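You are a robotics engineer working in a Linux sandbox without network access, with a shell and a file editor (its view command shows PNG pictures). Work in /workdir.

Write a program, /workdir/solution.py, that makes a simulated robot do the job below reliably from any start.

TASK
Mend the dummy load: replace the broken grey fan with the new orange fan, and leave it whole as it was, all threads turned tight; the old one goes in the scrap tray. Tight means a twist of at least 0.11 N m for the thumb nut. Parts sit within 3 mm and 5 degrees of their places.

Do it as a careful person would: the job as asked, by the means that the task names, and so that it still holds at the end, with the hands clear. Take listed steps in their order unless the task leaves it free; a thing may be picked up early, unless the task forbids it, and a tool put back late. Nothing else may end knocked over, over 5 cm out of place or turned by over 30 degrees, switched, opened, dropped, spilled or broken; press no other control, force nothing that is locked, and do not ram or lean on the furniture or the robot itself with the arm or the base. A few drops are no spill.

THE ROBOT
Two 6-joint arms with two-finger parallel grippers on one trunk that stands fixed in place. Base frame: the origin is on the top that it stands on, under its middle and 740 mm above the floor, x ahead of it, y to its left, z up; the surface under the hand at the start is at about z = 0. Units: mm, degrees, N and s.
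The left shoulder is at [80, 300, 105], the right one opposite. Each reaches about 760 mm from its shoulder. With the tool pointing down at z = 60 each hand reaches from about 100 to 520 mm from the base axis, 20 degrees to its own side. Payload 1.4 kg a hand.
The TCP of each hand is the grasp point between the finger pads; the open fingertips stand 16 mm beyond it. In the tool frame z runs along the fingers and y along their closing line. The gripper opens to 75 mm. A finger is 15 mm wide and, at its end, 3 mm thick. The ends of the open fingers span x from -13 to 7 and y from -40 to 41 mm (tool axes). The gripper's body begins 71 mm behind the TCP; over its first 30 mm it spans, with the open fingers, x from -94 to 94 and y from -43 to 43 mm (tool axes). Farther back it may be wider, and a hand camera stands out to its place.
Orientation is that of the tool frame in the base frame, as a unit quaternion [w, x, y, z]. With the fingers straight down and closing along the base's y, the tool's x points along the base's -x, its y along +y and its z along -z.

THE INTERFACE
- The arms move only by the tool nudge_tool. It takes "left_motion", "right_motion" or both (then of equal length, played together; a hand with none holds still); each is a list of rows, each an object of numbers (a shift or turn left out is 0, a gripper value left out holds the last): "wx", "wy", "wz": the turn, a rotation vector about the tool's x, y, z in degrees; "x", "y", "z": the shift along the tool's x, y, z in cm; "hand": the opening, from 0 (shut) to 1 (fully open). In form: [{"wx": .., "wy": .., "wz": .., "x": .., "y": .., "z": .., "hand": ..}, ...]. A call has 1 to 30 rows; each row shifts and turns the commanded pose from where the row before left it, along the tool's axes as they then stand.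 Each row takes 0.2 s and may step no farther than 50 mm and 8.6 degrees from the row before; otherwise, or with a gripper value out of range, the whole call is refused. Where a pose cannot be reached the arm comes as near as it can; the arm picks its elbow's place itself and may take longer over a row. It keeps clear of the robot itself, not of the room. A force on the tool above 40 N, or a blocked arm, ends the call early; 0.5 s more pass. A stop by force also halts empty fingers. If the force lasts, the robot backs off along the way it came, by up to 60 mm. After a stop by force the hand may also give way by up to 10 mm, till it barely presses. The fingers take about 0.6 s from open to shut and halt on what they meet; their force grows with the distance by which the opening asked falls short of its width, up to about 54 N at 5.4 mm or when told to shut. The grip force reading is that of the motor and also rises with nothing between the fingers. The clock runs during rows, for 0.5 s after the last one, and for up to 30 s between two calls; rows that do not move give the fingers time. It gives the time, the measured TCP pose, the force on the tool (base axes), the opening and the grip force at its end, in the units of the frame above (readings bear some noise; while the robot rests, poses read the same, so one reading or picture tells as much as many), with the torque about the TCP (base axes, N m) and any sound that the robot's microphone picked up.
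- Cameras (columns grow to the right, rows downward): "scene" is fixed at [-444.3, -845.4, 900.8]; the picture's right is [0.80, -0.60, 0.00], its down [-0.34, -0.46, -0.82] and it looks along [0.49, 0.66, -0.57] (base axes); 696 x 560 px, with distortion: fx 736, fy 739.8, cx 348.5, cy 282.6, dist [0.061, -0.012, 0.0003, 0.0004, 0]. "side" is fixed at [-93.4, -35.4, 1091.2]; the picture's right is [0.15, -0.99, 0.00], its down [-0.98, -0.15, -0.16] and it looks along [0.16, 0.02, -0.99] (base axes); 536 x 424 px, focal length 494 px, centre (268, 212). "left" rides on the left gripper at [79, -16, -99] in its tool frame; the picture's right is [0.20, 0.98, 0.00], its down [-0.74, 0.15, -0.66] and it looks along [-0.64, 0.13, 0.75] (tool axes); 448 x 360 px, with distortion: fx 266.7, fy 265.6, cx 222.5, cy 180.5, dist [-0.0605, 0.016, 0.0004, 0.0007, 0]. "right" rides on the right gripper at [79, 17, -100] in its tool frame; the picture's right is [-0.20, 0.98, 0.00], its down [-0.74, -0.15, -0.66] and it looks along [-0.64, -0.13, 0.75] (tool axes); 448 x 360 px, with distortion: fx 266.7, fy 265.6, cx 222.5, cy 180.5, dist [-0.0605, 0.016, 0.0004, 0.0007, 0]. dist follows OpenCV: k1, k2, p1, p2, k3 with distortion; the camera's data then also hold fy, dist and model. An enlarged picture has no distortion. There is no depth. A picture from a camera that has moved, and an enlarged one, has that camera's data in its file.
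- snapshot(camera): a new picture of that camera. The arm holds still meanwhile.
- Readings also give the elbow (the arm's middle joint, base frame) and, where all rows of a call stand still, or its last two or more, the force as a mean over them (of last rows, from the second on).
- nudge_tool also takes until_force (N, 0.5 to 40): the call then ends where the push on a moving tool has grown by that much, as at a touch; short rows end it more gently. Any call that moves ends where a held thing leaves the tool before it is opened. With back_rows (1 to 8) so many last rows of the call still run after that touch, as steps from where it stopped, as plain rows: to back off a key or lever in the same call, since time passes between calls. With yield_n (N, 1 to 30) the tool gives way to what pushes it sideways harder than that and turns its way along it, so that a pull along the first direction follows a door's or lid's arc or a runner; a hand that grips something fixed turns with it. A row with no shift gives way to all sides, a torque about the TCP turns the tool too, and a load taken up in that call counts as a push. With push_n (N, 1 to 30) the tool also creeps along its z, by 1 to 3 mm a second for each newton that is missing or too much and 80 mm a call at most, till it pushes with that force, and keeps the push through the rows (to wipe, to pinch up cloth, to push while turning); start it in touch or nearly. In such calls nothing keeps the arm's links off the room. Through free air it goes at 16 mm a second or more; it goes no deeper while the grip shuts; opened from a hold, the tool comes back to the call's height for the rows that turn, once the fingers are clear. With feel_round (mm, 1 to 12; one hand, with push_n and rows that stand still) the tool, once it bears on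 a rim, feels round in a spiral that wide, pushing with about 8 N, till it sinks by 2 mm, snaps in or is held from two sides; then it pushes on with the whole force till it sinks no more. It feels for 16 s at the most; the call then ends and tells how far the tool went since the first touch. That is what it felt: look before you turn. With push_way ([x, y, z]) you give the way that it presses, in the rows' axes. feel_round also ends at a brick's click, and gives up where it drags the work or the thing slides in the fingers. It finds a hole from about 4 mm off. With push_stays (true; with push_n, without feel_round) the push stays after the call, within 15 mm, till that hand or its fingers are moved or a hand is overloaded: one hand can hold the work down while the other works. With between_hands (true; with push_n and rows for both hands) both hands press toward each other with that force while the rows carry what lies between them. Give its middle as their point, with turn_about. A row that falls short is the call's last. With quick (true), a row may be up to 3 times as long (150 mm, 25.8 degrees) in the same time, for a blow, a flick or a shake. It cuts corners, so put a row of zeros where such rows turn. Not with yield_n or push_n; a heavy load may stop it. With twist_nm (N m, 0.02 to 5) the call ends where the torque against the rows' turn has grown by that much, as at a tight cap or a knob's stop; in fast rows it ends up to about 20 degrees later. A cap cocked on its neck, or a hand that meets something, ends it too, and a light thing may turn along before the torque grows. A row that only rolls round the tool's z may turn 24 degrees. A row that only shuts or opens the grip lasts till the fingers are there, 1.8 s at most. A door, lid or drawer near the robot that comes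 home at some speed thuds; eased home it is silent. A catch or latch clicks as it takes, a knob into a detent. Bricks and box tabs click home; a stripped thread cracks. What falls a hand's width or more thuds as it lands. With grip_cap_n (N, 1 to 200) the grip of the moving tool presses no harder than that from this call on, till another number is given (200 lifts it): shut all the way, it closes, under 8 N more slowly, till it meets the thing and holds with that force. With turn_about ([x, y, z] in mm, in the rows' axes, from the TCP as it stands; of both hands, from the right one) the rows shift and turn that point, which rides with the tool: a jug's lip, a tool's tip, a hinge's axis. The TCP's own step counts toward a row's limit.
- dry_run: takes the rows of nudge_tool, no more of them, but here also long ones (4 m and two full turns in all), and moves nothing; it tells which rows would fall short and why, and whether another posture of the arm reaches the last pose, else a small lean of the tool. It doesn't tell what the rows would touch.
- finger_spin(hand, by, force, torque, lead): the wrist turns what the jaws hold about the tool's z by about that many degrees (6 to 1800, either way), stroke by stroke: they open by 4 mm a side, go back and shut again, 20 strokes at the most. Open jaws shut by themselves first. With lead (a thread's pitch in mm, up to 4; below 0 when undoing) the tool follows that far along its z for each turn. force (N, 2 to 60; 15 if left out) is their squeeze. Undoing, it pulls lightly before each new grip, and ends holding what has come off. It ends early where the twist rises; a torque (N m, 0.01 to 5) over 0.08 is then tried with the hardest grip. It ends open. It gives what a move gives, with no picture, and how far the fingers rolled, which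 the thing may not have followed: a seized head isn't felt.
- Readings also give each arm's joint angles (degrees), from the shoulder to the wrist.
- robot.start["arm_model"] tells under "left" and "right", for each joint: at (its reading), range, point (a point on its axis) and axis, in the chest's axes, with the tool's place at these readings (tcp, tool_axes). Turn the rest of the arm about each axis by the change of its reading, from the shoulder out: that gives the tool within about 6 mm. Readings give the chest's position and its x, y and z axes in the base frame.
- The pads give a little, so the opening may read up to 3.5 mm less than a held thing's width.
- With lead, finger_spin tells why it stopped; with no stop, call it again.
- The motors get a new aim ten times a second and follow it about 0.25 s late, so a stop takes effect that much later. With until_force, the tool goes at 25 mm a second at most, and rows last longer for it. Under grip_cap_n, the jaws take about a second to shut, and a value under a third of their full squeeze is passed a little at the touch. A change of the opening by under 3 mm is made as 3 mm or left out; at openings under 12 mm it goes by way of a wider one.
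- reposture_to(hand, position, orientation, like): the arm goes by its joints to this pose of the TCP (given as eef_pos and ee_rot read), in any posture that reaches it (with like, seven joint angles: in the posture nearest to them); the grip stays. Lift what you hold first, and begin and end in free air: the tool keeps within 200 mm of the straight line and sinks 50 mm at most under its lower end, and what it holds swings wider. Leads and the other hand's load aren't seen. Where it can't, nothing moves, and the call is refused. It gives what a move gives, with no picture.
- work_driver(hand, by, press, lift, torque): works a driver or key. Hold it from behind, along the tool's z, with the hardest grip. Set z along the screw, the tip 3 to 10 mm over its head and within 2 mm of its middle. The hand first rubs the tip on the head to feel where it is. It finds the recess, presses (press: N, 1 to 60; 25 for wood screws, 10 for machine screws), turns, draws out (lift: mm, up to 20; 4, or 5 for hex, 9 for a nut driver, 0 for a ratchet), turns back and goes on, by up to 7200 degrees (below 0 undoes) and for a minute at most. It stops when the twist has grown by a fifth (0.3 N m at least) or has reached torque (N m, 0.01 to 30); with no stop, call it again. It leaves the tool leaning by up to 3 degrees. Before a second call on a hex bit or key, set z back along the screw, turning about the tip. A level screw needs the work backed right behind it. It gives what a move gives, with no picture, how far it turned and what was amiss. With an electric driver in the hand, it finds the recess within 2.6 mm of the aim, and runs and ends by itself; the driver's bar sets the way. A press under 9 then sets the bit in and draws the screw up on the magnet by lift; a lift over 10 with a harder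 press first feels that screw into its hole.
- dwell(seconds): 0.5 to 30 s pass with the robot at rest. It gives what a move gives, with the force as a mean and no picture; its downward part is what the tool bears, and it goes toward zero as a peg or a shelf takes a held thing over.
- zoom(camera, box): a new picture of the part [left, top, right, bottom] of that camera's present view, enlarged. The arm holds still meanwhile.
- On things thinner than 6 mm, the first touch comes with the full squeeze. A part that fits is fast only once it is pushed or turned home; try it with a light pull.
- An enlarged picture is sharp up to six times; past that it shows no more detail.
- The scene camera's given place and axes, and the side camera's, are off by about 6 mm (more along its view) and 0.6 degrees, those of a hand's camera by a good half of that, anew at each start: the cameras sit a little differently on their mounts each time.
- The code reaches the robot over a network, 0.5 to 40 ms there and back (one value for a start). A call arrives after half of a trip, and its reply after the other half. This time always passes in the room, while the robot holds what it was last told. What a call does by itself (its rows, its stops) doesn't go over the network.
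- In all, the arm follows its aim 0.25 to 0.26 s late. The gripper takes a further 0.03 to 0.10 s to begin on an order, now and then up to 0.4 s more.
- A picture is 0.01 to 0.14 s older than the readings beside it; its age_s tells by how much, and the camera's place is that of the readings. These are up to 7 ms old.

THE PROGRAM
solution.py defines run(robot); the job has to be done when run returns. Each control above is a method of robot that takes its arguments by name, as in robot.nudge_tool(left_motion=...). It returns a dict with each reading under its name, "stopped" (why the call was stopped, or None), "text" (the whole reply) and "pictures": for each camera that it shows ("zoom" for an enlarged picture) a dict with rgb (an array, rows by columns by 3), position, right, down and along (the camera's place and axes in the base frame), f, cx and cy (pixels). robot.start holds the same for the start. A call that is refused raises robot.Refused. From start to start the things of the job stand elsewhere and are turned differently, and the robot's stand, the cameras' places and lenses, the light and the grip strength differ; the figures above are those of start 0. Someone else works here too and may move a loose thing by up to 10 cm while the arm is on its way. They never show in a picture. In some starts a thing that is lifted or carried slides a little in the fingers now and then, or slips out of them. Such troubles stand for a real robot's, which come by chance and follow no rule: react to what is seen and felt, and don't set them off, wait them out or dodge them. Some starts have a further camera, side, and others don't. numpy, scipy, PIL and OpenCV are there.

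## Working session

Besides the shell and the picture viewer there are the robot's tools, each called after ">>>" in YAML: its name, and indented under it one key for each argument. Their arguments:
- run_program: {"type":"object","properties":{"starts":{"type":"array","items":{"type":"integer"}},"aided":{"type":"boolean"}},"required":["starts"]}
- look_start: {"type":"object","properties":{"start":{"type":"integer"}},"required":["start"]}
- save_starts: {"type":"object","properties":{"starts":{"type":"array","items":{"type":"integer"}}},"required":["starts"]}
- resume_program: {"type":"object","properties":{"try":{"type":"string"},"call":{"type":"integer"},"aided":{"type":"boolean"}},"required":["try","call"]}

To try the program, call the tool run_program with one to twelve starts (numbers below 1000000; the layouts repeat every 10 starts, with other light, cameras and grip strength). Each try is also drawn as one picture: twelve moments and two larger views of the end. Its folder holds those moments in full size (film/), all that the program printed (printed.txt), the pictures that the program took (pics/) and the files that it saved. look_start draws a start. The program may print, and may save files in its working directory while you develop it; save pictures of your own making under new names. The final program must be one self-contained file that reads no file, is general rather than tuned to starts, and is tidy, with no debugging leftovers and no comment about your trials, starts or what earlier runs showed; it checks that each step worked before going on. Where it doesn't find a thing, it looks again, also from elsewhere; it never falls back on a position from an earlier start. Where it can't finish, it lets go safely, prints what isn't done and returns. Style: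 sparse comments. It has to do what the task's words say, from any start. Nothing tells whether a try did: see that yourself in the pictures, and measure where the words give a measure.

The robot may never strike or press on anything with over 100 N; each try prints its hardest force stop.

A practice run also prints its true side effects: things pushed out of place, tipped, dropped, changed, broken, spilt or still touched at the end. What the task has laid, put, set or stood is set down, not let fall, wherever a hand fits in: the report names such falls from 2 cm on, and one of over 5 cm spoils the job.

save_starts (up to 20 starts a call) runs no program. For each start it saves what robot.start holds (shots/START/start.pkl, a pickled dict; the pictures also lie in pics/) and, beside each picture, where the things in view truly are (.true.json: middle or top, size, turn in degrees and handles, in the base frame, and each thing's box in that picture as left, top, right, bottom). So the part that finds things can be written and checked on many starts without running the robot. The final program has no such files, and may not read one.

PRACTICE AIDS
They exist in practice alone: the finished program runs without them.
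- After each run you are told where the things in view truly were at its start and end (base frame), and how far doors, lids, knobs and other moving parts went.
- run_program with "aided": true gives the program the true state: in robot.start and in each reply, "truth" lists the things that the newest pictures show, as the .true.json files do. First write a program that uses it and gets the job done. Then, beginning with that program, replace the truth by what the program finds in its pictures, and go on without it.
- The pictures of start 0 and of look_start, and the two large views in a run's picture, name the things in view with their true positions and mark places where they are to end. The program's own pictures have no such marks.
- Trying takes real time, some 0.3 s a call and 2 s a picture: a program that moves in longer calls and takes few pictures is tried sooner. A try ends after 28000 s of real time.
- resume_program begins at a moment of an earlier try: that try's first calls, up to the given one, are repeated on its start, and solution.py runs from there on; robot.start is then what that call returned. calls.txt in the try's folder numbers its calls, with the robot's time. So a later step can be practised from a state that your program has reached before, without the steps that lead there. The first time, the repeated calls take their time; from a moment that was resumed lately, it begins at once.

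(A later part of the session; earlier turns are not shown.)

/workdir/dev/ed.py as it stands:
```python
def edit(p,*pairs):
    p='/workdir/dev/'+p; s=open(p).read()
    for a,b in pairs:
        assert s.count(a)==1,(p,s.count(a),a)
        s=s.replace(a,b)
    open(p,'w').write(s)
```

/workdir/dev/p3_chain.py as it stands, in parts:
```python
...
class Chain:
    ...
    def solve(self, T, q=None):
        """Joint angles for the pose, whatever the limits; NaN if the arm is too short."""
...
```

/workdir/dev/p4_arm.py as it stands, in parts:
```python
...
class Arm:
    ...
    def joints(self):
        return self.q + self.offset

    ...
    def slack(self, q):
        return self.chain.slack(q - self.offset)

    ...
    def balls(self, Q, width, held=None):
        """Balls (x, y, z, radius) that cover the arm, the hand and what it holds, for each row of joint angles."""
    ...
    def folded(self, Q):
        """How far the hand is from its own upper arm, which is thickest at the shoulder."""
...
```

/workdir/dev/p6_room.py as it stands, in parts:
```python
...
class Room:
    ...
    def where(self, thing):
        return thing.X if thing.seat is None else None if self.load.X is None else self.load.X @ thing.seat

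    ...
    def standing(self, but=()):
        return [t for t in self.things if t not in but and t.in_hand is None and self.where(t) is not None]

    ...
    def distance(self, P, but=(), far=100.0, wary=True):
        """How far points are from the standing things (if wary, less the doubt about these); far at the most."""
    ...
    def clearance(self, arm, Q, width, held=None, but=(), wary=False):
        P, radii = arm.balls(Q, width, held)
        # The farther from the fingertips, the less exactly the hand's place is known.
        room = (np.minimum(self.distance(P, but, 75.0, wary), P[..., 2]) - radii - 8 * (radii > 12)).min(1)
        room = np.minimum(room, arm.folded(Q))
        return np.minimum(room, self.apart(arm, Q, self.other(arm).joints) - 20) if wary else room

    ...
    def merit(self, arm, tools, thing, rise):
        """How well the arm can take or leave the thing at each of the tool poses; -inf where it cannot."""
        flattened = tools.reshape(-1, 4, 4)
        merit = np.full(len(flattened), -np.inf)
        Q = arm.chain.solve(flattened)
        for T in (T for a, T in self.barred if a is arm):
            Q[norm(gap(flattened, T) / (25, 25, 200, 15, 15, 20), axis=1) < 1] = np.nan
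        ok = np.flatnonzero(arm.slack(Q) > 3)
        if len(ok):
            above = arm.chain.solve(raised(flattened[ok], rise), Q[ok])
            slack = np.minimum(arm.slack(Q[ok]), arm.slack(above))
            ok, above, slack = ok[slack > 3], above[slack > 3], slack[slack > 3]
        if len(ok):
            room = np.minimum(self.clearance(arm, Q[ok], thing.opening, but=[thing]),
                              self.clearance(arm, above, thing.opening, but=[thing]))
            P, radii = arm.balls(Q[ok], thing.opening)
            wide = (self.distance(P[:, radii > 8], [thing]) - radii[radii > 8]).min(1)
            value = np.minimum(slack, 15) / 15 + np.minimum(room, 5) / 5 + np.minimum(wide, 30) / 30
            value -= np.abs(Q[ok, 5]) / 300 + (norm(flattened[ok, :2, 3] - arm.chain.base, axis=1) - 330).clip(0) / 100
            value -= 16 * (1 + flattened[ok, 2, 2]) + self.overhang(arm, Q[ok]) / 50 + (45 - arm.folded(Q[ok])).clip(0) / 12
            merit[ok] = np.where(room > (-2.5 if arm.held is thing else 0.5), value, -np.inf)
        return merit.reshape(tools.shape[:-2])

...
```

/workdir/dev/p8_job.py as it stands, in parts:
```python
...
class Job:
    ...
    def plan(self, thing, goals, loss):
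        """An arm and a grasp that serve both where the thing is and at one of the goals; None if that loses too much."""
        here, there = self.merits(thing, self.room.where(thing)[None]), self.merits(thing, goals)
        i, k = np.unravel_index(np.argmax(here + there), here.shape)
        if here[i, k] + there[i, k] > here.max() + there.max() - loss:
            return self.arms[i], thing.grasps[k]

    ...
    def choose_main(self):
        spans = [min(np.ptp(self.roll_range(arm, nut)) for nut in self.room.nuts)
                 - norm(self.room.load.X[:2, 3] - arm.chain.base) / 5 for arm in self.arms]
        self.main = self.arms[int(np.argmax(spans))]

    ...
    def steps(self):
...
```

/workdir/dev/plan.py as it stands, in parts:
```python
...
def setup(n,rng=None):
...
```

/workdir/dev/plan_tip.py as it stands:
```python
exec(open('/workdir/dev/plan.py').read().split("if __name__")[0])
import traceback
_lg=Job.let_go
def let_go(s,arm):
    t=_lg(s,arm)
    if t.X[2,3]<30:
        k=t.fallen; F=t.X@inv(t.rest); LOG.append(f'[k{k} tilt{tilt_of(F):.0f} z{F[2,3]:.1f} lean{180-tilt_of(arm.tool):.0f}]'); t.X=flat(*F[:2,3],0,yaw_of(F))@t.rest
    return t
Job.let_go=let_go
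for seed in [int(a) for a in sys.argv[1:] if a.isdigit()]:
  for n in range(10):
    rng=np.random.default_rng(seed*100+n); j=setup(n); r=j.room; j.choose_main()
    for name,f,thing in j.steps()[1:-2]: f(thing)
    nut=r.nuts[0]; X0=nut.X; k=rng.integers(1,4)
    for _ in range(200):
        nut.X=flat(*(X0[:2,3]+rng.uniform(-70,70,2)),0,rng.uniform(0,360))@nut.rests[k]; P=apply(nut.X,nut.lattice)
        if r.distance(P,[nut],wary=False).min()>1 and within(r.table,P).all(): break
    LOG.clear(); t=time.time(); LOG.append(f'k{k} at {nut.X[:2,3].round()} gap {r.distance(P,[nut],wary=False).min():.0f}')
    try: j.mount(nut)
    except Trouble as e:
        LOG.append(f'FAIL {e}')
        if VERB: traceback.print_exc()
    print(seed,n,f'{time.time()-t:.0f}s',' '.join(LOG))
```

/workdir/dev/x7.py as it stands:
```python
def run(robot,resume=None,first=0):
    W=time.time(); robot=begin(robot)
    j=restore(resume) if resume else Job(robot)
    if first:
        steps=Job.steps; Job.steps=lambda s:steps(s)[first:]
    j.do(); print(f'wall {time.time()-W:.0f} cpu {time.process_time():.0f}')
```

```bash
cd /workdir/dev; python3 - <<'E'
from ed import edit
edit('p6_room.py',('(-2.5 if arm.held is thing else 0.5)','(-3 if arm.held is thing and thing.fallen else 0.5)'))
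E
cd ..; (dev/mk dev/plan.py 0 > /tmp/a.txt &  dev/mk dev/plan_tip.py 0 > /tmp/b.txt; wait); cut -c1-330 /tmp/a.txt /tmp/b.txt
```

```text
0 0 2s main=l [240, 248] (c-12) @280,99 @279,160 l:guardf50 @379,379 l:grey f83 (c4) @207,349 FAIL put_on no hand can bring the orange fan to its place load [172. 105.] new [  24.83 -117.52] tray [209. 352.]
0 1 6s main=l [240, 248] (c8) (c7) @259,159 @199,479 l:guardf72 @279,499 l:grey f101 (c4) @237,304 l:orang/^f174 @97,500 l:orang^f47 l:guardf100 l:thumbf90 (c8) s174 l:thumbf76 (c8) s188
0 2 3s main=l [240, 240] @279,120 @219,140 l:guardf115 @219,399 r:grey f130 (c4) @285,-204 l:orangf36 l:guardf51 l:thumbf96 (c8) s174 l:thumbf84 (c8) s195
0 3 3s main=l [240, 248] (o41) @220,180 (o41) (o20) @279,440 l:guardf91 @279,99 l:grey f93 (c4) @428,535 l:orangf134 @138,22 l:orang^f129 l:guardf137 l:thumbf50 (o24) (c8) s195 l:thumbf66 (c8) s188
0 4 3s main=l [248, 240] (o29) @259,460 @319,439 l:guardf83 (o50) @139,-79 l:grey f119 (o55) (c4) @431,502 l:orang^f68 (o25) (o24) l:guardf166 (o50) (o50) l:thumbf61 (c8) s188 l:thumbf102 (o29) (c8) s181
0 5 3s main=l [240, 240] (o24) @219,419 (o24) @300,179 l:guardf80 @299,479 l:grey f82 (c4) @483,502 l:orang^f102 (c7) l:guardf115 l:thumbf63 (o42) (o42) (c8) s202 l:thumbf97 (c8) s189
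0 6 3s main=r [240, 240] (c8) @259,-120 @219,-200 r:guardf96 @319,-439 l:grey f161 (c4) @253,258 r:orangf44 r:guardf101 r:thumbf75 (c8) s175 r:thumbf46 (c8) s195
0 7 2s main=l [240, 248] @219,120 (o21) @239,379 l:guardf75 @239,0 l:grey f76 (c4) @363,488 l:orang/f73 (o34) (o46) l:guardf130 (o44) l:thumbf45 (c8) s202 l:thumbf46 (c8) s188
0 8 3s main=r [248, 248] (c-21) @279,-80 @259,-240 r:guardf47 @239,-360 r:grey f37 rest:l267,419 (c4) @169,167 r:orangf166 r:guardf47 r:thumbf133 (c8) s181 r:thumbf47 (c8) s196
0 9 5s main=l [248, 248] (c-27) @239,199 (c7) @359,360 l:guardf59 @159,580 l:grey f52 (c8) @218,407 l:orangf165 l:guardf100 l:thumbf53 (c6) (c8) s195 l:thumbf123 (c8) s182Traceback (most recent call last):
  File "/tmp/run_7332.py", line 2028, in <module>
    for name,f,thing in j.steps()[1:-2]: f(thing)
                                         ~^^^^^^^
  File "/tmp/run_7332.py", line 1896, in put_on
    self.mount(thing)
    ~~~~~~~~~~^^^^^^^
  File "/tmp/run_7332.py", line 1693, in mount
    arm = self.bring(thing, lambda: room.load.X @ places)
  File "/tmp/run_7332.py", line 1637, in bring
    return self.fetch(thing, goals, 4)
           ~~~~~~~~~~^^^^^^^^^^^^^^^^^
  File "/tmp/run_7332.py", line 1665, in fetch
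    between = self.relay(thing, goals())
  File "/tmp/run_7332.py", line 1511, in relay
    raise Trouble(f"no hand can bring the {thing.name} to its place")
Trouble: no hand can bring the orange fan to its place
```

```bash
cd /workdir; cat > dev/t.py <<'E'
exec(open('/workdir/dev/plan.py').read().split("if __name__")[0])
j=setup(0); r=j.room; j.choose_main()
for name,f,thing in j.steps()[1:5]: f(thing)
t=r.new
for arm in j.arms:
  for k,g in enumerate(t.grasps):
    q=arm.chain.solve(t.X@g)
    if arm.slack(q)>0:
        P,rad=arm.balls(q[None],75)
        d={u.name:(r.distance(P,[v for v in r.things if v is not u])-rad)[0] for u in r.standing([t])}
        n=min(d,key=lambda k:d[k].min()); print(arm.side,k,'slack %.0f'%arm.slack(q),n,d[n].min().round(1),rad[d[n].argmin()],P[0,d[n].argmin()],'folded',arm.folded(q[None]))
for n in (0,8,9):
    j=setup(n); r=j.room
    for arm in j.arms:
        P,rad=arm.balls(arm.joints[None],75)
        d={u.name:(r.distance(P,[v for v in r.things if v is not u])-rad)[0] for u in r.standing()}
        m=min(d,key=lambda k:d[k].min()); print(n,arm.side,m,d[m].min().round(1),rad[d[m].argmin()],P[0,d[m].argmin()])
E
dev/mk dev/t.py; git -C /workdir status 2>&1 | head -1
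```

```text
left 0 slack 13 stand -19.5 45.0 [ -1.59 -40.25 277.76] folded [166.63]
left 1 slack 22 stand -73.3 45.0 [-51.97 -14.71 252.41] folded [173.19]
left 2 slack 1 stand -3.5 14.0 [ 21.25 -62.34  87.75] folded [163.29]
left 3 slack 23 stand -8.5 14.0 [  51.46 -183.45   69.  ] folded [165.52]
left 4 slack 5 stand -17.7 18.0 [ 106.38 -188.65   68.21] folded [158.63]
left 5 slack 35 stand -15.6 45.0 [  5.69 -34.26 280.63] folded [171.81]
left 9 slack 16 stand -9.5 14.0 [  46.81 -185.15   81.5 ] folded [127.49]
left 11 slack 53 stand -11.5 20.0 [62.62  1.89 94.67] folded [173.3]
right 0 slack 36 stand -24.0 45.0 [-25.85 -63.05 187.34] folded [30.38]
right 1 slack 25 stand -23.0 45.0 [-85.7  -49.4  222.22] folded [52.65]
right 2 slack 28 stand -3.5 14.0 [ 21.25 -62.34  87.75] folded [28.51]
right 3 slack 4 stand -8.5 14.0 [  51.46 -183.45   69.  ] folded [2.54]
right 4 slack 22 stand -17.7 18.0 [ 106.38 -188.65   68.21] folded [15.09]
right 6 slack 33 stand -22.2 10.0 [ 15.04 -21.38 105.5 ] folded [36.04]
right 7 slack 18 stand -39.6 10.0 [24.5  -1.1  62.41] folded [64.16]
right 8 slack 28 stand 4.9 14.0 [ -7.9  -72.95 100.25] folded [18.91]
right 10 slack 4 stand -23.9 14.0 [  40.41 -198.86   53.76] folded [-14.99]
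0 left leaflet -18.9 45.0 [389.98 296.49 309.5 ]
0 right leaflet 42.5 14.0 [ 404.27 -246.66  173.87]
8 left leaflet 30.9 14.0 [403.62 245.91 169.87]
8 right leaflet -25.6 10.0 [ 391.72 -246.18  200.02]
9 left leaflet -37.6 10.0 [392.99 245.42 195.4 ]
9 right leaflet 35.9 14.0 [ 428.56 -246.83  173.52]
bash: line 208: git: command not found
```

```bash
cd /workdir; sed -i 's/8 \* (radii > 12)/8 * (radii > 15)/' dev/p6_room.py; (dev/mk dev/plan.py 0 1 > /tmp/a.txt &  dev/mk dev/plan_tip.py 0 1 > /tmp/b.txt; wait); cut -c1-300 /tmp/a.txt /tmp/b.txt
```

```text
0 0 4s main=l [240, 248] (c-12) @280,99 @279,160 l:guardf50 @379,379 l:grey f83 (c4) @207,349 r:orang/^f18 @122,-61 l:orangf153 rest:r267,-419 l:guardf122 l:thumbf124 (c8) s203 l:thumbf102 (c8) s175
0 1 7s main=l [240, 248] (c8) (c7) @259,159 @280,100 l:guardf72 @219,499 l:grey f101 (c4) @237,304 l:orang/^f174 @97,500 l:orang^f47 l:guardf67 l:thumbf90 (c8) s174 l:thumbf124 (c8) s188
0 2 3s main=l [240, 240] @279,120 @219,140 l:guardf115 @219,399 r:grey f130 (c4) @285,-204 l:orangf36 l:guardf51 l:thumbf96 (c8) s174 l:thumbf84 (c8) s195
0 3 4s main=l [240, 248] (o41) @220,180 (o41) (o20) @279,440 l:guardf91 @279,99 l:grey f93 (c4) @428,535 l:orangf134 @138,22 l:orang^f129 l:guardf137 l:thumbf50 (o24) (c8) s195 l:thumbf66 (c8) s188
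0 4 3s main=l [248, 240] (o29) @259,460 @319,439 l:guardf83 (o50) @139,-79 l:grey f119 (o55) (c4) @431,502 l:orang^f68 (o25) (o23) l:guardf166 (o50) (o50) l:thumbf61 (c8) s188 l:thumbf102 (o29) (c8) s181
0 5 3s main=l [240, 240] (o24) @219,419 (o24) @300,179 l:guardf80 @299,479 l:grey f82 (c4) @483,502 l:orang^f102 (c7) l:guardf115 l:thumbf63 (o42) (o42) (c8) s202 l:thumbf97 (c8) s189
0 6 3s main=r [240, 240] (c8) @259,-120 @219,-200 r:guardf96 @319,-439 l:grey f161 (c4) @253,258 r:orangf44 r:guardf101 r:thumbf75 (c8) s175 r:thumbf46 (c8) s195
0 7 3s main=l [240, 248] @219,120 (o21) @239,379 l:guardf75 @239,0 l:grey f76 (c4) @363,488 l:orang^f41 l:guardf130 l:thumbf45 (c8) s202 l:thumbf46 (c8) s188
0 8 3s main=r [248, 248] (c-21) @279,-80 @259,-240 r:guardf47 @239,-360 r:grey f37 rest:l267,419 (c4) @169,167 r:orangf166 r:guardf47 r:thumbf133 (c8) s181 r:thumbf47 (c8) s196
0 9 7s main=l [248, 248] (c-27) @239,199 @280,100 l:guardf59 @360,360 l:grey f52 (c8) @218,407 l:orangf165 l:guardf124 l:thumbf58 (c8) s195 l:thumbf125 (c8) s182
1 0 4s main=l [240, 248] (c-12) @280,99 @239,240 l:guardf50 @120,519 l:grey f83 (c4) @264,410 r:orang/f34 (o72) (c7) (o71) (c7) @161,-62 l:orangf146 rest:r267,-419 l:guardf46 l:thumbf124 (c8) s203 l:thumbf43 (c8) s175
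1 1 4s main=l [240, 248] (c8) @259,140 @280,80 l:guardf72 @219,459 l:grey f101 (c4) @250,283 l:orang^f165 @81,497 l:orangf42 l:guardf44 l:thumbf99 (c8) s174 l:thumbf134 (c8) s188
1 2 3s main=l [240, 240] @279,120 @219,160 l:guardf115 @219,419 r:grey f130 (c4) @272,-236 l:orang^f63 l:guardf65 l:thumbf96 (c8) s174 l:thumbf66 (c8) s195
1 3 3s main=l [240, 248] @299,459 (o24) @220,180 l:guardf91 (o24) @320,140 l:grey /f57 (o34) (o22) (c4) @488,564 l:orang^f60 l:guardf152 l:thumbf93 (c8) s195 l:thumbf50 (o24) (o24) (c8) s188
1 4 3s main=l [248, 240] (o29) @259,460 @319,439 l:guardf83 (o25) @200,-19 l:grey f117 (o46) (c4) @470,456 l:orang^f96 l:guardf134 (o25) (o22) l:thumbf61 (c8) s188 l:thumbf102 (o29) (c8) s181
1 5 3s main=l [240, 240] (o24) @219,419 (o24) @300,480 l:guardf80 @459,259 l:grey f82 (c7) @465,485 l:orangf70 (o18) l:guardf165 l:thumbf63 (o42) (o42) (c8) s202 l:thumbf103 (c8) s189
1 6 3s main=r [240, 240] (c8) @259,-120 @219,-159 r:guardf96 @199,-439 l:grey f161 (c4) @245,240 r:orangf22 r:guardf58 r:thumbf75 (c8) s175 r:thumbf66 (c8) s195
1 7 3s main=l [240, 248] @219,120 (o21) @239,379 l:guardf75 @219,40 l:grey f76 (c4) @408,471 r:orang^f131 (o24) (c6) @117,101 l:orang^f66 rest:r237,-268 (o18) l:guardf109 l:thumbf45 (c8) s202 l:thumbf46 (c8) s188
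1 8 3s main=r [248, 248] (c-21) @279,-80 @259,-240 r:guardf47 @239,-360 r:grey f37 rest:l267,419 (c4) @122,110 r:orangf166 r:guardf47 r:thumbf133 (c8) s181 r:thumbf47 (c8) s196
1 9 5s main=l [248, 248] (c-27) @239,199 @280,100 l:guardf59 @99,499 l:grey f52 (c4) @252,451 l:orangf157 l:guardf58 l:thumbf58 (c8) s195 l:thumbf125 (c8) s182
0 0 3s k3 at [248.  36.] gap 11 r:thumb/f175 rest:l267,419 (c-3) @196,-26 [k2 tilt10 z-0.0 lean44] l:thumb/f167 rest:r267,-419 @279,101 [k2 tilt0 z-0.0 lean0] l:thumb/f95 (c2) (c7) @138,-17 [k0 tilt10 z-0.0 lean44] l:thumbf120 (c8) s203
0 1 3s k2 at [306. 116.] gap 13 r:thumb/f167 rest:l267,419 (c-6) (c5) @214,-96 [k2 tilt0 z-0.0 lean25] r:thumb/f119 @317,-141 [k0 tilt10 z-0.0 lean44] r:thumbf138 (c8) s203
0 2 2s k3 at [252. 164.] gap 19 l:thumb/f86 @276,413 [k2 tilt10 z-0.0 lean44] l:thumb/f85 @279,400 [k2 tilt0 z-0.0 lean0] l:thumb/f103 @238,557 [k0 tilt10 z-0.0 lean44] l:thumbf163 (o22) (c8) s174
0 3 3s k3 at [183. 222.] gap 62 l:thumb/f27 (o19) @252,59 [k2 tilt10 z-0.0 lean44] l:thumb/f167 @240,60 [k2 tilt0 z-0.0 lean0] l:thumb/f116 @237,59 [k0 tilt10 z-0.0 lean44] l:thumbf115 (o21) (c8) s195
0 4 2s k3 at [275. 443.] gap 22 l:thumb/f127 (o117) (o128) @213,136 [k2 tilt10 z-0.0 lean44] l:thumb/f97 (o38) (c-6) (o37) (c6) @217,118 [k0 tilt10 z-0.0 lean44] l:thumbf90 (c8) s188
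0 5 3s k3 at [263. 422.] gap 17 l:thumb/f110 (o95) (o95) @313,496 [k2 tilt10 z-0.0 lean44] l:thumb/f121 (o15) @300,459 [k2 tilt0 z-0.0 lean0] l:thumb/f146 (o117) (o105) @297,498 [k0 tilt10 z-0.0 lean44] l:thumbf110 (c8) s202
0 6 3s k2 at [ 251. -151.] gap 38 r:thumb/f89 @280,-161 [k2 tilt0 z-0.0 lean0] r:thumb/f88 @278,-142 [k0 tilt10 z-0.0 lean44] r:thumbf109 (c8) s175
0 7 3s k3 at [276. 159.] gap 10 l:thumb/f109 @252,39 [k2 tilt10 z-0.0 lean44] l:thumb/f132 @177,36 [k2 tilt0 z-0.0 lean25] l:thumb/f103 (o15) @161,2 [k0 tilt10 z-0.0 lean44] l:thumbf121 (c8) s202
0 8 3s k3 at [332. -95.] gap 2 r:thumb/f153 (c-6) (o26) (c-1) @313,-323 [k2 tilt10 z-0.0 lean44] r:thumb/f46 (c3) @276,-314 [k2 tilt0 z-0.0 lean25] r:thumb/f102 (c5) @317,-478 [k0 tilt10 z-0.0 lean44] r:thumbf112 (c8) s181
0 9 1s k2 at [207. 232.] gap 3 FAIL no hand can bring the thumb nut to its place
1 0 4s k3 at [294.  70.] gap 51 l:thumb/f167 @280,101 [k3 tilt0 z-0.0 lean0] l:thumb/f95 (c2) (c7) @280,87 [k2 tilt10 z-0.0 lean44] l:thumb/f133 @279,221 [k2 tilt0 z-0.0 lean0] l:thumb/f94 @279,102 [k0 tilt10 z-0.0 lean44] l:thumbf124 (c8) s203
1 1 1s k1 at [255. 209.] gap 36 r:thumb/f169 rest:l267,419 @200,-80 [k0 tilt10 z-0.0 lean41] l:thumbf165 rest:r228,-361 (c8) s174
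1 2 1s k2 at [297. 148.] gap 56 l:thumb/f58 @297,141 [k0 tilt10 z-0.0 lean44] l:thumbf96 (c8) s174
1 3 1s k2 at [170. 149.] gap 55 r:thumb/f181 @140,37 [k0 tilt10 z-0.0 lean44] l:thumbf87 rest:r237,-268 (c8) s195
1 4 2s k3 at [287. 420.] gap 17 l:thumb/f123 (o88) (o103) @213,116 [k2 tilt10 z-0.0 lean44] l:thumb/f84 (o30) (o20) @180,100 [k2 tilt0 z-0.0 lean0] l:thumb/f70 (o37) (o53) @178,-37 [k0 tilt10 z-0.0 lean44] l:thumbf138 rest:r237,-268 (o38) (c8) s188
1 5 2s k1 at [193. 391.] gap 68 l:thumb/f23 (o42) (o43) @240,378 [k1 tilt0 z-0.0 lean0] l:thumb/f71 (o33) (o33) @318,479 [k0 tilt10 z-0.0 lean41] l:thumbf125 (c8) s202
1 6 2s k2 at [ 213. -177.] gap 6 r:thumb/f4 (c8) @260,-239 [k2 tilt0 z-0.0 lean0] r:thumb/f58 (o17) @278,-142 [k0 tilt10 z-0.0 lean44] r:thumbf109 (c8) s175
1 7 1s k1 at [219. 138.] gap 57 l:thumb/f83 (o27) @238,20 [k0 tilt10 z-0.0 lean41] l:thumbf121 (c8) s202
1 8 1s k1 at [ 309. -148.] gap 9 FAIL no hand can bring the thumb nut to its place
1 9 4s k2 at [297. 219.] gap 10 l:thumb/f47 (c-14) (c7) @259,166 [k2 tilt0 z-0.0 lean25] l:thumb/f69 
   from [260. 166.  52.] [load 24 ball 32 all 21 q [ 27. -11. 131.  48.  68. -60.]]
   to [260. 167.  57.] [leaflet 4 ball 61 all -4 q [ -0.  -8. 142.  46.  54.  90.]]
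 FAIL the arm finds no free way
```

```bash
cd /workdir/dev; python3 - <<'E'
from ed import edit
edit('p6_room.py',('''            merit[ok] = np.where(room > (-3 if arm.held is thing and thing.fallen else 0.5), value, -np.inf)''',
'''            fits = (room > (-3 if arm.held is thing and thing.fallen else 0.5)) & (wide > 0)
            merit[ok] = np.where(fits, value, -np.inf)'''))
E
cd ..; (dev/mk dev/plan.py 0 2 > /tmp/a.txt &  dev/mk dev/plan.py 3 4 > /tmp/b.txt; wait); grep -c . /tmp/a.txt /tmp/b.txt; grep FAIL /tmp/a.txt /tmp/b.txt | cut -c1-400; dev/build dev/x7.py
```

```text
/tmp/a.txt:23
/tmp/b.txt:20
/tmp/a.txt: FAIL put_on the arm finds no free way load [172. 105.] new [ -15.4  -140.94] tray [212.94 407.43]
```

>>> run_program:
  starts: [60,61,62,63,64,65,66,67,68,69]
  aided: true

```text
start 60: the program ran to its end; ended at 820 s after 543 calls; force stops 0; side effects: none; picture: runs/025_start60/film.png
truly, at the start (base frame, mm): dummy load middle [172.0, 105.0, 41.0], turned -97.0 degrees; new orange fan middle [28.0, -119.0, 13.0], turned 65.0 degrees; white fan guard middle [172.0, 105.0, 81.0], turned -97.0 degrees; thumb nut middle [151.0, 133.0, 88.0], turned -97.0 degrees; thumb nut middle [194.0, 77.0, 88.0], turned -97.0 degrees; broken grey fan middle [169.0, 106.0, 61.0], turned -97.0 degrees; scrap tray top [209.0, 352.0, 4.0], turned -61.0 degrees; scrap tray middle [209.0, 352.0, 14.0], turned -61.0 degrees; fan leaflet middle [460.0, 53.0, 133.0], turned -82.0 degrees
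truly, at the end (base frame, mm): dummy load middle [172.0, 105.0, 41.0], turned -97.0 degrees; new orange fan middle [169.0, 105.0, 61.0], turned -97.0 degrees; white fan guard middle [172.0, 106.0, 80.0], turned -97.0 degrees; thumb nut middle [151.0, 133.0, 88.0], turned -80.0 degrees; thumb nut middle [194.0, 77.0, 88.0], turned -58.0 degrees; broken grey fan middle [196.0, 364.0, 17.0], turned 0.0 degrees; scrap tray top [209.0, 352.0, 4.0], turned -61.0 degrees; scrap tray middle [209.0, 352.0, 14.0], turned -61.0 degrees; fan leaflet middle [460.0, 53.0, 133.0], turned -82.0 degrees
[0 #3 t=0] [1 #83 t=145] [2 #147 t=261] [3 #170 t=290] [4 #191 t=321]    #209 nudge_tool {} w=45.6 stopped in row 8 (right hand): the held thing left the tool; the commanded pose is now the measured one
#209 TROUBLE Lost('the orange fan is not where it was')
[5 #264 t=402] [6 #305 t=452] #418 tight [-0.    0.6   1.01 -0.23 -0.01  0.04]
[7 #418 t=628] #540 tight [ 0.04  0.03  1.88  0.18 -0.27 -0.08]
[8 #540 t=811] Done: the orange fan is in, the guard and the nuts are back on, the grey fan is in the tray.
wall 2201 cpu 35

start 61: the program ran to its end; ended at 821 s after 525 calls; force stops 0; side effects: none; picture: runs/025_start61/film.png
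truly, at the start (base frame, mm): dummy load middle [171.0, 69.0, 41.0], turned -62.0 degrees; new orange fan middle [101.0, -149.0, 13.0], turned -140.0 degrees; white fan guard middle [171.0, 69.0, 81.0], turned -62.0 degrees; thumb nut middle [137.0, 79.0, 88.0], turned -62.0 degrees; thumb nut middle [205.0, 58.0, 88.0], turned -62.0 degrees; broken grey fan middle [168.0, 67.0, 61.0], turned -62.0 degrees; scrap tray top [236.0, 324.0, 4.0], turned -78.0 degrees; scrap tray middle [236.0, 324.0, 14.0], turned -78.0 degrees; fan leaflet middle [449.0, 195.0, 133.0], turned -94.0 degrees
truly, at the end (base frame, mm): dummy load middle [171.0, 69.0, 41.0], turned -63.0 degrees; new orange fan middle [168.0, 67.0, 61.0], turned -63.0 degrees; white fan guard middle [170.0, 69.0, 80.0], turned -63.0 degrees; thumb nut middle [137.0, 79.0, 88.0], turned -96.0 degrees; thumb nut middle [204.0, 58.0, 88.0], turned -60.0 degrees; broken grey fan middle [235.0, 329.0, 17.0], turned 163.0 degrees; scrap tray top [236.0, 324.0, 4.0], turned -78.0 degrees; scrap tray middle [236.0, 324.0, 14.0], turned -78.0 degrees; fan leaflet middle [449.0, 195.0, 133.0], turned -94.0 degrees
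[0 #3 t=0] [1 #78 t=139] [2 #144 t=255] [3 #166 t=283] [4 #189 t=324] [5 #252 t=417] [6 #292 t=461] #414 tight [ 0.24  0.22  0.75 -0.07  0.2   0.03]
[7 #414 t=641] #521 tight [ 0.14  0.16  0.92 -0.04  0.12  0.01]
[8 #521 t=810] Done: the orange fan is in, the guard and the nuts are back on, the grey fan is in the tray.
wall 2045 cpu 33

start 62: the program ran to its end; ended at 750 s after 523 calls; force stops 0; side effects: none; picture: runs/025_start62/film.png
truly, at the start (base frame, mm): dummy load middle [190.0, 20.0, 41.0], turned 137.0 degrees; new orange fan middle [233.0, 248.0, 13.0], turned 10.0 degrees; white fan guard middle [190.0, 20.0, 81.0], turned 137.0 degrees; thumb nut middle [225.0, 21.0, 88.0], turned 137.0 degrees; thumb nut middle [155.0, 18.0, 88.0], turned 137.0 degrees; broken grey fan middle [192.0, 22.0, 61.0], turned 137.0 degrees; scrap tray top [277.0, -204.0, 4.0], turned 87.0 degrees; scrap tray middle [277.0, -204.0, 14.0], turned 87.0 degrees
truly, at the end (base frame, mm): dummy load middle [190.0, 20.0, 41.0], turned 137.0 degrees; new orange fan middle [192.0, 23.0, 61.0], turned 137.0 degrees; white fan guard middle [190.0, 21.0, 80.0], turned 137.0 degrees; thumb nut middle [225.0, 21.0, 88.0], turned -62.0 degrees; thumb nut middle [155.0, 19.0, 88.0], turned -74.0 degrees; broken grey fan middle [279.0, -204.0, 17.0], turned 117.0 degrees; scrap tray top [277.0, -204.0, 4.0], turned 87.0 degrees; scrap tray middle [277.0, -204.0, 14.0], turned 87.0 degrees
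[0 #3 t=0] [1 #82 t=142] [2 #155 t=264] [3 #175 t=290] [4 #198 t=316] [5 #231 t=356] [6 #275 t=398] #402 tight [-0.52 -0.23  1.32 -0.33 -0.07 -0.05]
[7 #402 t=570] #517 tight [-0.03 -0.17  1.57 -0.14 -0.11 -0.06]
[8 #517 t=736] Done: the orange fan is in, the guard and the nuts are back on, the grey fan is in the tray.
wall 2201 cpu 30

start 63: the program ran to its end; ended at 838 s after 562 calls; force stops 0; side effects: none; picture: runs/025_start63/film.png
truly, at the start (base frame, mm): dummy load middle [342.0, 303.0, 41.0], turned -79.0 degrees; new orange fan middle [135.0, 28.0, 13.0], turned 62.0 degrees; white fan guard middle [342.0, 303.0, 81.0], turned -79.0 degrees; thumb nut middle [313.0, 322.0, 88.0], turned -79.0 degrees; thumb nut middle [372.0, 283.0, 88.0], turned -79.0 degrees; broken grey fan middle [339.0, 302.0, 61.0], turned -79.0 degrees; scrap tray top [436.0, 555.0, 4.0], turned -111.0 degrees; fan leaflet middle [534.0, 117.0, 133.0], turned -124.0 degrees; scrap tray middle [436.0, 555.0, 14.0], turned -111.0 degrees
truly, at the end (base frame, mm): dummy load middle [343.0, 303.0, 41.0], turned -79.0 degrees; new orange fan middle [339.0, 302.0, 61.0], turned -78.0 degrees; white fan guard middle [342.0, 303.0, 80.0], turned -79.0 degrees; thumb nut middle [313.0, 322.0, 88.0], turned 98.0 degrees; thumb nut middle [372.0, 283.0, 88.0], turned -39.0 degrees; broken grey fan middle [434.0, 557.0, 17.0], turned -141.0 degrees; scrap tray top [436.0, 555.0, 4.0], turned -111.0 degrees; fan leaflet middle [534.0, 117.0, 133.0], turned -124.0 degrees; scrap tray middle [436.0, 555.0, 14.0], turned -111.0 degrees
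[0 #3 t=0] [1 #76 t=137] [2 #144 t=259] [3 #164 t=286] [4 #184 t=313] [5 #244 t=395] [6 #279 t=432]    #325 nudge_tool {} w=19.5 row 6 (row 6: joint 4 at its end (1 is at the shoulder); short by 15.0 mm and 5.0 degrees)
#326 TROUBLE Lost('the load is not where it was')
#439 tight [-0.    0.01  0.88 -0.13  0.04  0.09]
[7 #439 t=654] #559 tight [ 0.26  0.27  0.36 -0.27  0.47 -0.03]
[8 #559 t=831] Done: the orange fan is in, the guard and the nuts are back on, the grey fan is in the tray.
wall 2157 cpu 41

start 64: the program ran to its end; ended at 782 s after 549 calls; force stops 0; side effects: none; picture: runs/025_start64/film.png
truly, at the start (base frame, mm): dummy load middle [332.0, 331.0, 41.0], turned -169.0 degrees; new orange fan middle [140.0, 47.0, 13.0], turned 89.0 degrees; white fan guard middle [332.0, 331.0, 81.0], turned -169.0 degrees; thumb nut middle [352.0, 361.0, 88.0], turned -169.0 degrees; thumb nut middle [313.0, 302.0, 88.0], turned -169.0 degrees; broken grey fan middle [332.0, 335.0, 61.0], turned -169.0 degrees; scrap tray top [446.0, 518.0, 4.0], turned -133.0 degrees; fan leaflet middle [479.0, 134.0, 133.0], turned -140.0 degrees; scrap tray middle [446.0, 518.0, 14.0], turned -133.0 degrees
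truly, at the end (base frame, mm): dummy load middle [332.0, 331.0, 41.0], turned -169.0 degrees; new orange fan middle [331.0, 335.0, 61.0], turned -169.0 degrees; white fan guard middle [331.0, 331.0, 80.0], turned -169.0 degrees; thumb nut middle [352.0, 361.0, 88.0], turned -46.0 degrees; thumb nut middle [312.0, 302.0, 88.0], turned 178.0 degrees; broken grey fan middle [429.0, 509.0, 17.0], turned -163.0 degrees; scrap tray top [446.0, 518.0, 4.0], turned -133.0 degrees; scrap tray middle [446.0, 518.0, 14.0], turned -133.0 degrees; fan leaflet middle [479.0, 134.0, 133.0], turned -140.0 degrees
[0 #4 t=0] [1 #75 t=135] [2 #157 t=266] [3 #179 t=296] [4 #202 t=334] [5 #241 t=380] [6 #309 t=439] #431 tight [-0.49 -0.22  1.63 -0.21 -0.04  0.01]
[7 #431 t=611] #546 tight [-0.06 -0.16  1.87  0.04 -0.13  0.09]
[8 #546 t=776] Done: the orange fan is in, the guard and the nuts are back on, the grey fan is in the tray.
wall 2039 cpu 33

start 65: the program ran to its end; ended at 741 s after 523 calls; force stops 0; side effects: none; picture: runs/025_start65/film.png
truly, at the start (base frame, mm): dummy load middle [338.0, 317.0, 41.0], turned -99.0 degrees; new orange fan middle [212.0, 89.0, 13.0], turned 34.0 degrees; white fan guard middle [338.0, 317.0, 81.0], turned -99.0 degrees; thumb nut middle [318.0, 345.0, 88.0], turned -99.0 degrees; thumb nut middle [359.0, 288.0, 88.0], turned -99.0 degrees; broken grey fan middle [335.0, 317.0, 61.0], turned -99.0 degrees; scrap tray top [491.0, 497.0, 4.0], turned -128.0 degrees; scrap tray middle [491.0, 497.0, 14.0], turned -128.0 degrees; fan leaflet middle [463.0, 39.0, 133.0], turned -153.0 degrees
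truly, at the end (base frame, mm): dummy load middle [338.0, 317.0, 41.0], turned -100.0 degrees; new orange fan middle [334.0, 318.0, 61.0], turned -99.0 degrees; white fan guard middle [338.0, 317.0, 80.0], turned -99.0 degrees; thumb nut middle [318.0, 346.0, 88.0], turned 166.0 degrees; thumb nut middle [359.0, 288.0, 88.0], turned 19.0 degrees; broken grey fan middle [478.0, 487.0, 17.0], turned -158.0 degrees; scrap tray top [491.0, 497.0, 4.0], turned -128.0 degrees; scrap tray middle [491.0, 497.0, 14.0], turned -128.0 degrees; fan leaflet middle [463.0, 39.0, 133.0], turned -153.0 degrees
[0 #4 t=0] [1 #84 t=142] [2 #154 t=264] [3 #174 t=288] [4 #193 t=313] [5 #231 t=352] [6 #273 t=389] #389 tight [-0.19  0.19  1.   -0.14 -0.03 -0.02]
[7 #389 t=553] #520 tight [-0.15  0.48  0.52 -0.46  0.24  0.12]
[8 #520 t=735] Done: the orange fan is in, the guard and the nuts are back on, the grey fan is in the tray.
wall 2105 cpu 32

start 66: the program ran to its end; ended at 749 s after 537 calls; force stops 0; side effects: none; picture: runs/025_start66/film.png
truly, at the start (base frame, mm): dummy load middle [170.0, -21.0, 41.0], turned -119.0 degrees; new orange fan middle [243.0, -321.0, 13.0], turned 28.0 degrees; white fan guard middle [170.0, -21.0, 81.0], turned -119.0 degrees; thumb nut middle [160.0, 13.0, 88.0], turned -119.0 degrees; thumb nut middle [179.0, -55.0, 88.0], turned -119.0 degrees; broken grey fan middle [167.0, -20.0, 61.0], turned -119.0 degrees; scrap tray top [256.0, 260.0, 4.0], turned -82.0 degrees; scrap tray middle [256.0, 260.0, 14.0], turned -82.0 degrees; fan leaflet middle [454.0, -116.0, 133.0], turned -92.0 degrees
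truly, at the end (base frame, mm): dummy load middle [170.0, -22.0, 41.0], turned -119.0 degrees; new orange fan middle [166.0, -20.0, 61.0], turned -119.0 degrees; white fan guard middle [175.0, -148.0, 12.0], turned -111.0 degrees; thumb nut middle [252.0, -85.0, 12.0], turned -6.0 degrees; thumb nut middle [253.0, -143.0, 12.0], turned -12.0 degrees; broken grey fan middle [250.0, 261.0, 17.0], turned -51.0 degrees; scrap tray top [256.0, 260.0, 4.0], turned -82.0 degrees; scrap tray middle [256.0, 260.0, 14.0], turned -82.0 degrees; fan leaflet middle [454.0, -116.0, 133.0], turned -92.0 degrees
[0 #3 t=0] [1 #77 t=138] [2 #153 t=266]    #166 nudge_tool {} w=20.7 stopped in row 15 (right hand): the held thing left the tool; the commanded pose is now the measured one
#166 TROUBLE Lost('the guard is not where it was')
[3 #177 t=285] [4 #203 t=327] [5 #240 t=369] #244 TROUBLE Lost('the guard is not where it was')
#311 TROUBLE Lost('the guard is not where it was')
#381 TROUBLE Trouble('the guard cannot be found')
#387 TROUBLE Lost('the guard is not where it was')
#458 TROUBLE Trouble('the guard cannot be found')
#464 TROUBLE Lost('the guard is not where it was')
#535 TROUBLE Trouble('the guard cannot be found')
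#535 FAILED Traceback (most recent call last):
  File "solution.py", line 1939, in insist
    self.recover(lost)
    ~~~~~~~~~~~~^^^^^^
  File "solution.py", line 1930, in recover
    self.seek(thing)
    ~~~~~~~~~^^^^^^^
  File "solution.py", line 1325, in seek
    raise Trouble(f"the {thing.name} cannot be found")
<run_path>.Trouble: the guard cannot be found

Stopped, as the guard cannot be found. Not done: fit the guard, fit and tighten thumb nut 1, fit and tighten thumb nut 2.
wall 1864 cpu 157

start 67: the program ran to its end; ended at 995 s after 691 calls; force stops 0; side effects: none; picture: runs/025_start67/film.png
truly, at the start (base frame, mm): dummy load middle [325.0, 254.0, 41.0], turned -112.0 degrees; new orange fan middle [105.0, 78.0, 13.0], turned 112.0 degrees; white fan guard middle [325.0, 254.0, 81.0], turned -112.0 degrees; thumb nut middle [311.0, 286.0, 88.0], turned -112.0 degrees; thumb nut middle [339.0, 221.0, 88.0], turned -112.0 degrees; broken grey fan middle [322.0, 255.0, 61.0], turned -112.0 degrees; scrap tray top [384.0, 493.0, 4.0], turned -167.0 degrees; scrap tray middle [384.0, 493.0, 14.0], turned -167.0 degrees; fan leaflet middle [563.0, 115.0, 133.0], turned -141.0 degrees
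truly, at the end (base frame, mm): dummy load middle [325.0, 254.0, 41.0], turned -112.0 degrees; new orange fan middle [321.0, 256.0, 61.0], turned -112.0 degrees; white fan guard middle [325.0, 253.0, 80.0], turned -112.0 degrees; thumb nut middle [311.0, 286.0, 88.0], turned -49.0 degrees; thumb nut middle [339.0, 221.0, 88.0], turned 163.0 degrees; broken grey fan middle [363.0, 489.0, 17.0], turned -77.0 degrees; scrap tray top [384.0, 493.0, 4.0], turned -167.0 degrees; scrap tray middle [384.0, 493.0, 14.0], turned -167.0 degrees; fan leaflet middle [563.0, 115.0, 133.0], turned -141.0 degrees
[0 #3 t=0] [1 #74 t=132]    #130 nudge_tool {} w=0.0 stopped in row 11 (left hand): the held thing left the tool; the commanded pose is now the measured one
#130 TROUBLE Lost('the thumb nut is not where it was')
[2 #134 t=238] [3 #154 t=266] [4 #173 t=293] [5 #207 t=333] [6 #239 t=368] #366 tight [-0.62  0.32  0.99  0.03 -0.28  0.  ]
[7 #366 t=558] #378 TROUBLE Lost('the thumb nut is not where it was')
   #446 nudge_tool {} w=0.0 stopped in row 8 (left hand): the held thing left the tool; the commanded pose is now the measured one
#446 TROUBLE Lost('the thumb nut is not where it was')
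#463 TROUBLE Lost('the thumb nut is not where it was')
#485 TROUBLE Lost('the thumb nut is not where it was')
#688 tight [-0.34  0.13  1.09  0.31  0.02  0.02]
[8 #688 t=989] Done: the orange fan is in, the guard and the nuts are back on, the grey fan is in the tray.
wall 2424 cpu 65

start 68: the program ran to its end; ended at 719 s after 479 calls; force stops 0; side effects: none; picture: runs/025_start68/film.png
truly, at the start (base frame, mm): dummy load middle [184.0, -133.0, 41.0], turned -45.0 degrees; new orange fan middle [261.0, 52.0, 13.0], turned 66.0 degrees; white fan guard middle [184.0, -133.0, 81.0], turned -45.0 degrees; thumb nut middle [149.0, -133.0, 88.0], turned -45.0 degrees; thumb nut middle [219.0, -133.0, 88.0], turned -45.0 degrees; broken grey fan middle [182.0, -136.0, 61.0], turned -45.0 degrees; scrap tray top [172.0, 184.0, 4.0], turned -89.0 degrees; scrap tray middle [172.0, 184.0, 14.0], turned -89.0 degrees; fan leaflet middle [452.0, -41.0, 133.0], turned -98.0 degrees
truly, at the end (base frame, mm): dummy load middle [184.0, -133.0, 41.0], turned -45.0 degrees; new orange fan middle [181.0, -136.0, 61.0], turned -45.0 degrees; white fan guard middle [183.0, -134.0, 80.0], turned -45.0 degrees; thumb nut middle [148.0, -133.0, 88.0], turned 91.0 degrees; thumb nut middle [219.0, -133.0, 88.0], turned -117.0 degrees; broken grey fan middle [170.0, 168.0, 17.0], turned -119.0 degrees; scrap tray top [172.0, 184.0, 4.0], turned -89.0 degrees; scrap tray middle [172.0, 184.0, 14.0], turned -89.0 degrees; fan leaflet middle [452.0, -41.0, 133.0], turned -98.0 degrees
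[0 #4 t=0] [1 #75 t=135] [2 #137 t=249] [3 #157 t=275] [4 #179 t=305] [5 #217 t=346] [6 #254 t=383] #364 tight [-0.36  0.49  0.62 -0.15 -0.14  0.07]
[7 #364 t=542] #476 tight [-0.45  0.12  1.35 -0.05  0.04  0.04]
[8 #476 t=712] Done: the orange fan is in, the guard and the nuts are back on, the grey fan is in the tray.
wall 1980 cpu 31

start 69: the program ran to its end; ended at 739 s after 497 calls; force stops 0; side effects: none; picture: runs/025_start69/film.png
truly, at the start (base frame, mm): dummy load middle [167.0, 124.0, 41.0], turned -68.0 degrees; new orange fan middle [186.0, -73.0, 13.0], turned 153.0 degrees; white fan guard middle [167.0, 124.0, 81.0], turned -68.0 degrees; thumb nut middle [135.0, 139.0, 88.0], turned -68.0 degrees; thumb nut middle [200.0, 110.0, 88.0], turned -68.0 degrees; broken grey fan middle [164.0, 123.0, 61.0], turned -68.0 degrees; scrap tray top [219.0, 392.0, 4.0], turned -90.0 degrees; scrap tray middle [219.0, 392.0, 14.0], turned -90.0 degrees; fan leaflet middle [463.0, 52.0, 133.0], turned -75.0 degrees
truly, at the end (base frame, mm): dummy load middle [167.0, 125.0, 41.0], turned -68.0 degrees; new orange fan middle [164.0, 124.0, 61.0], turned -69.0 degrees; white fan guard middle [167.0, 125.0, 80.0], turned -69.0 degrees; thumb nut middle [135.0, 139.0, 88.0], turned 88.0 degrees; thumb nut middle [200.0, 111.0, 88.0], turned -113.0 degrees; broken grey fan middle [216.0, 401.0, 17.0], turned 0.0 degrees; scrap tray top [219.0, 392.0, 4.0], turned -90.0 degrees; scrap tray middle [219.0, 392.0, 14.0], turned -90.0 degrees; fan leaflet middle [463.0, 52.0, 133.0], turned -75.0 degrees
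[0 #4 t=0] [1 #72 t=136] [2 #142 t=257] [3 #166 t=287] [4 #189 t=320] [5 #224 t=362] [6 #272 t=407] #384 tight [ 0.18  0.2   0.56 -0.09  0.1  -0.11]
[7 #384 t=574] #494 tight [ 0.22  0.29  1.52 -0.12  0.3  -0.06]
[8 #494 t=730] Done: the orange fan is in, the guard and the nuts are back on, the grey fan is in the tray.
wall 2012 cpu 32
```

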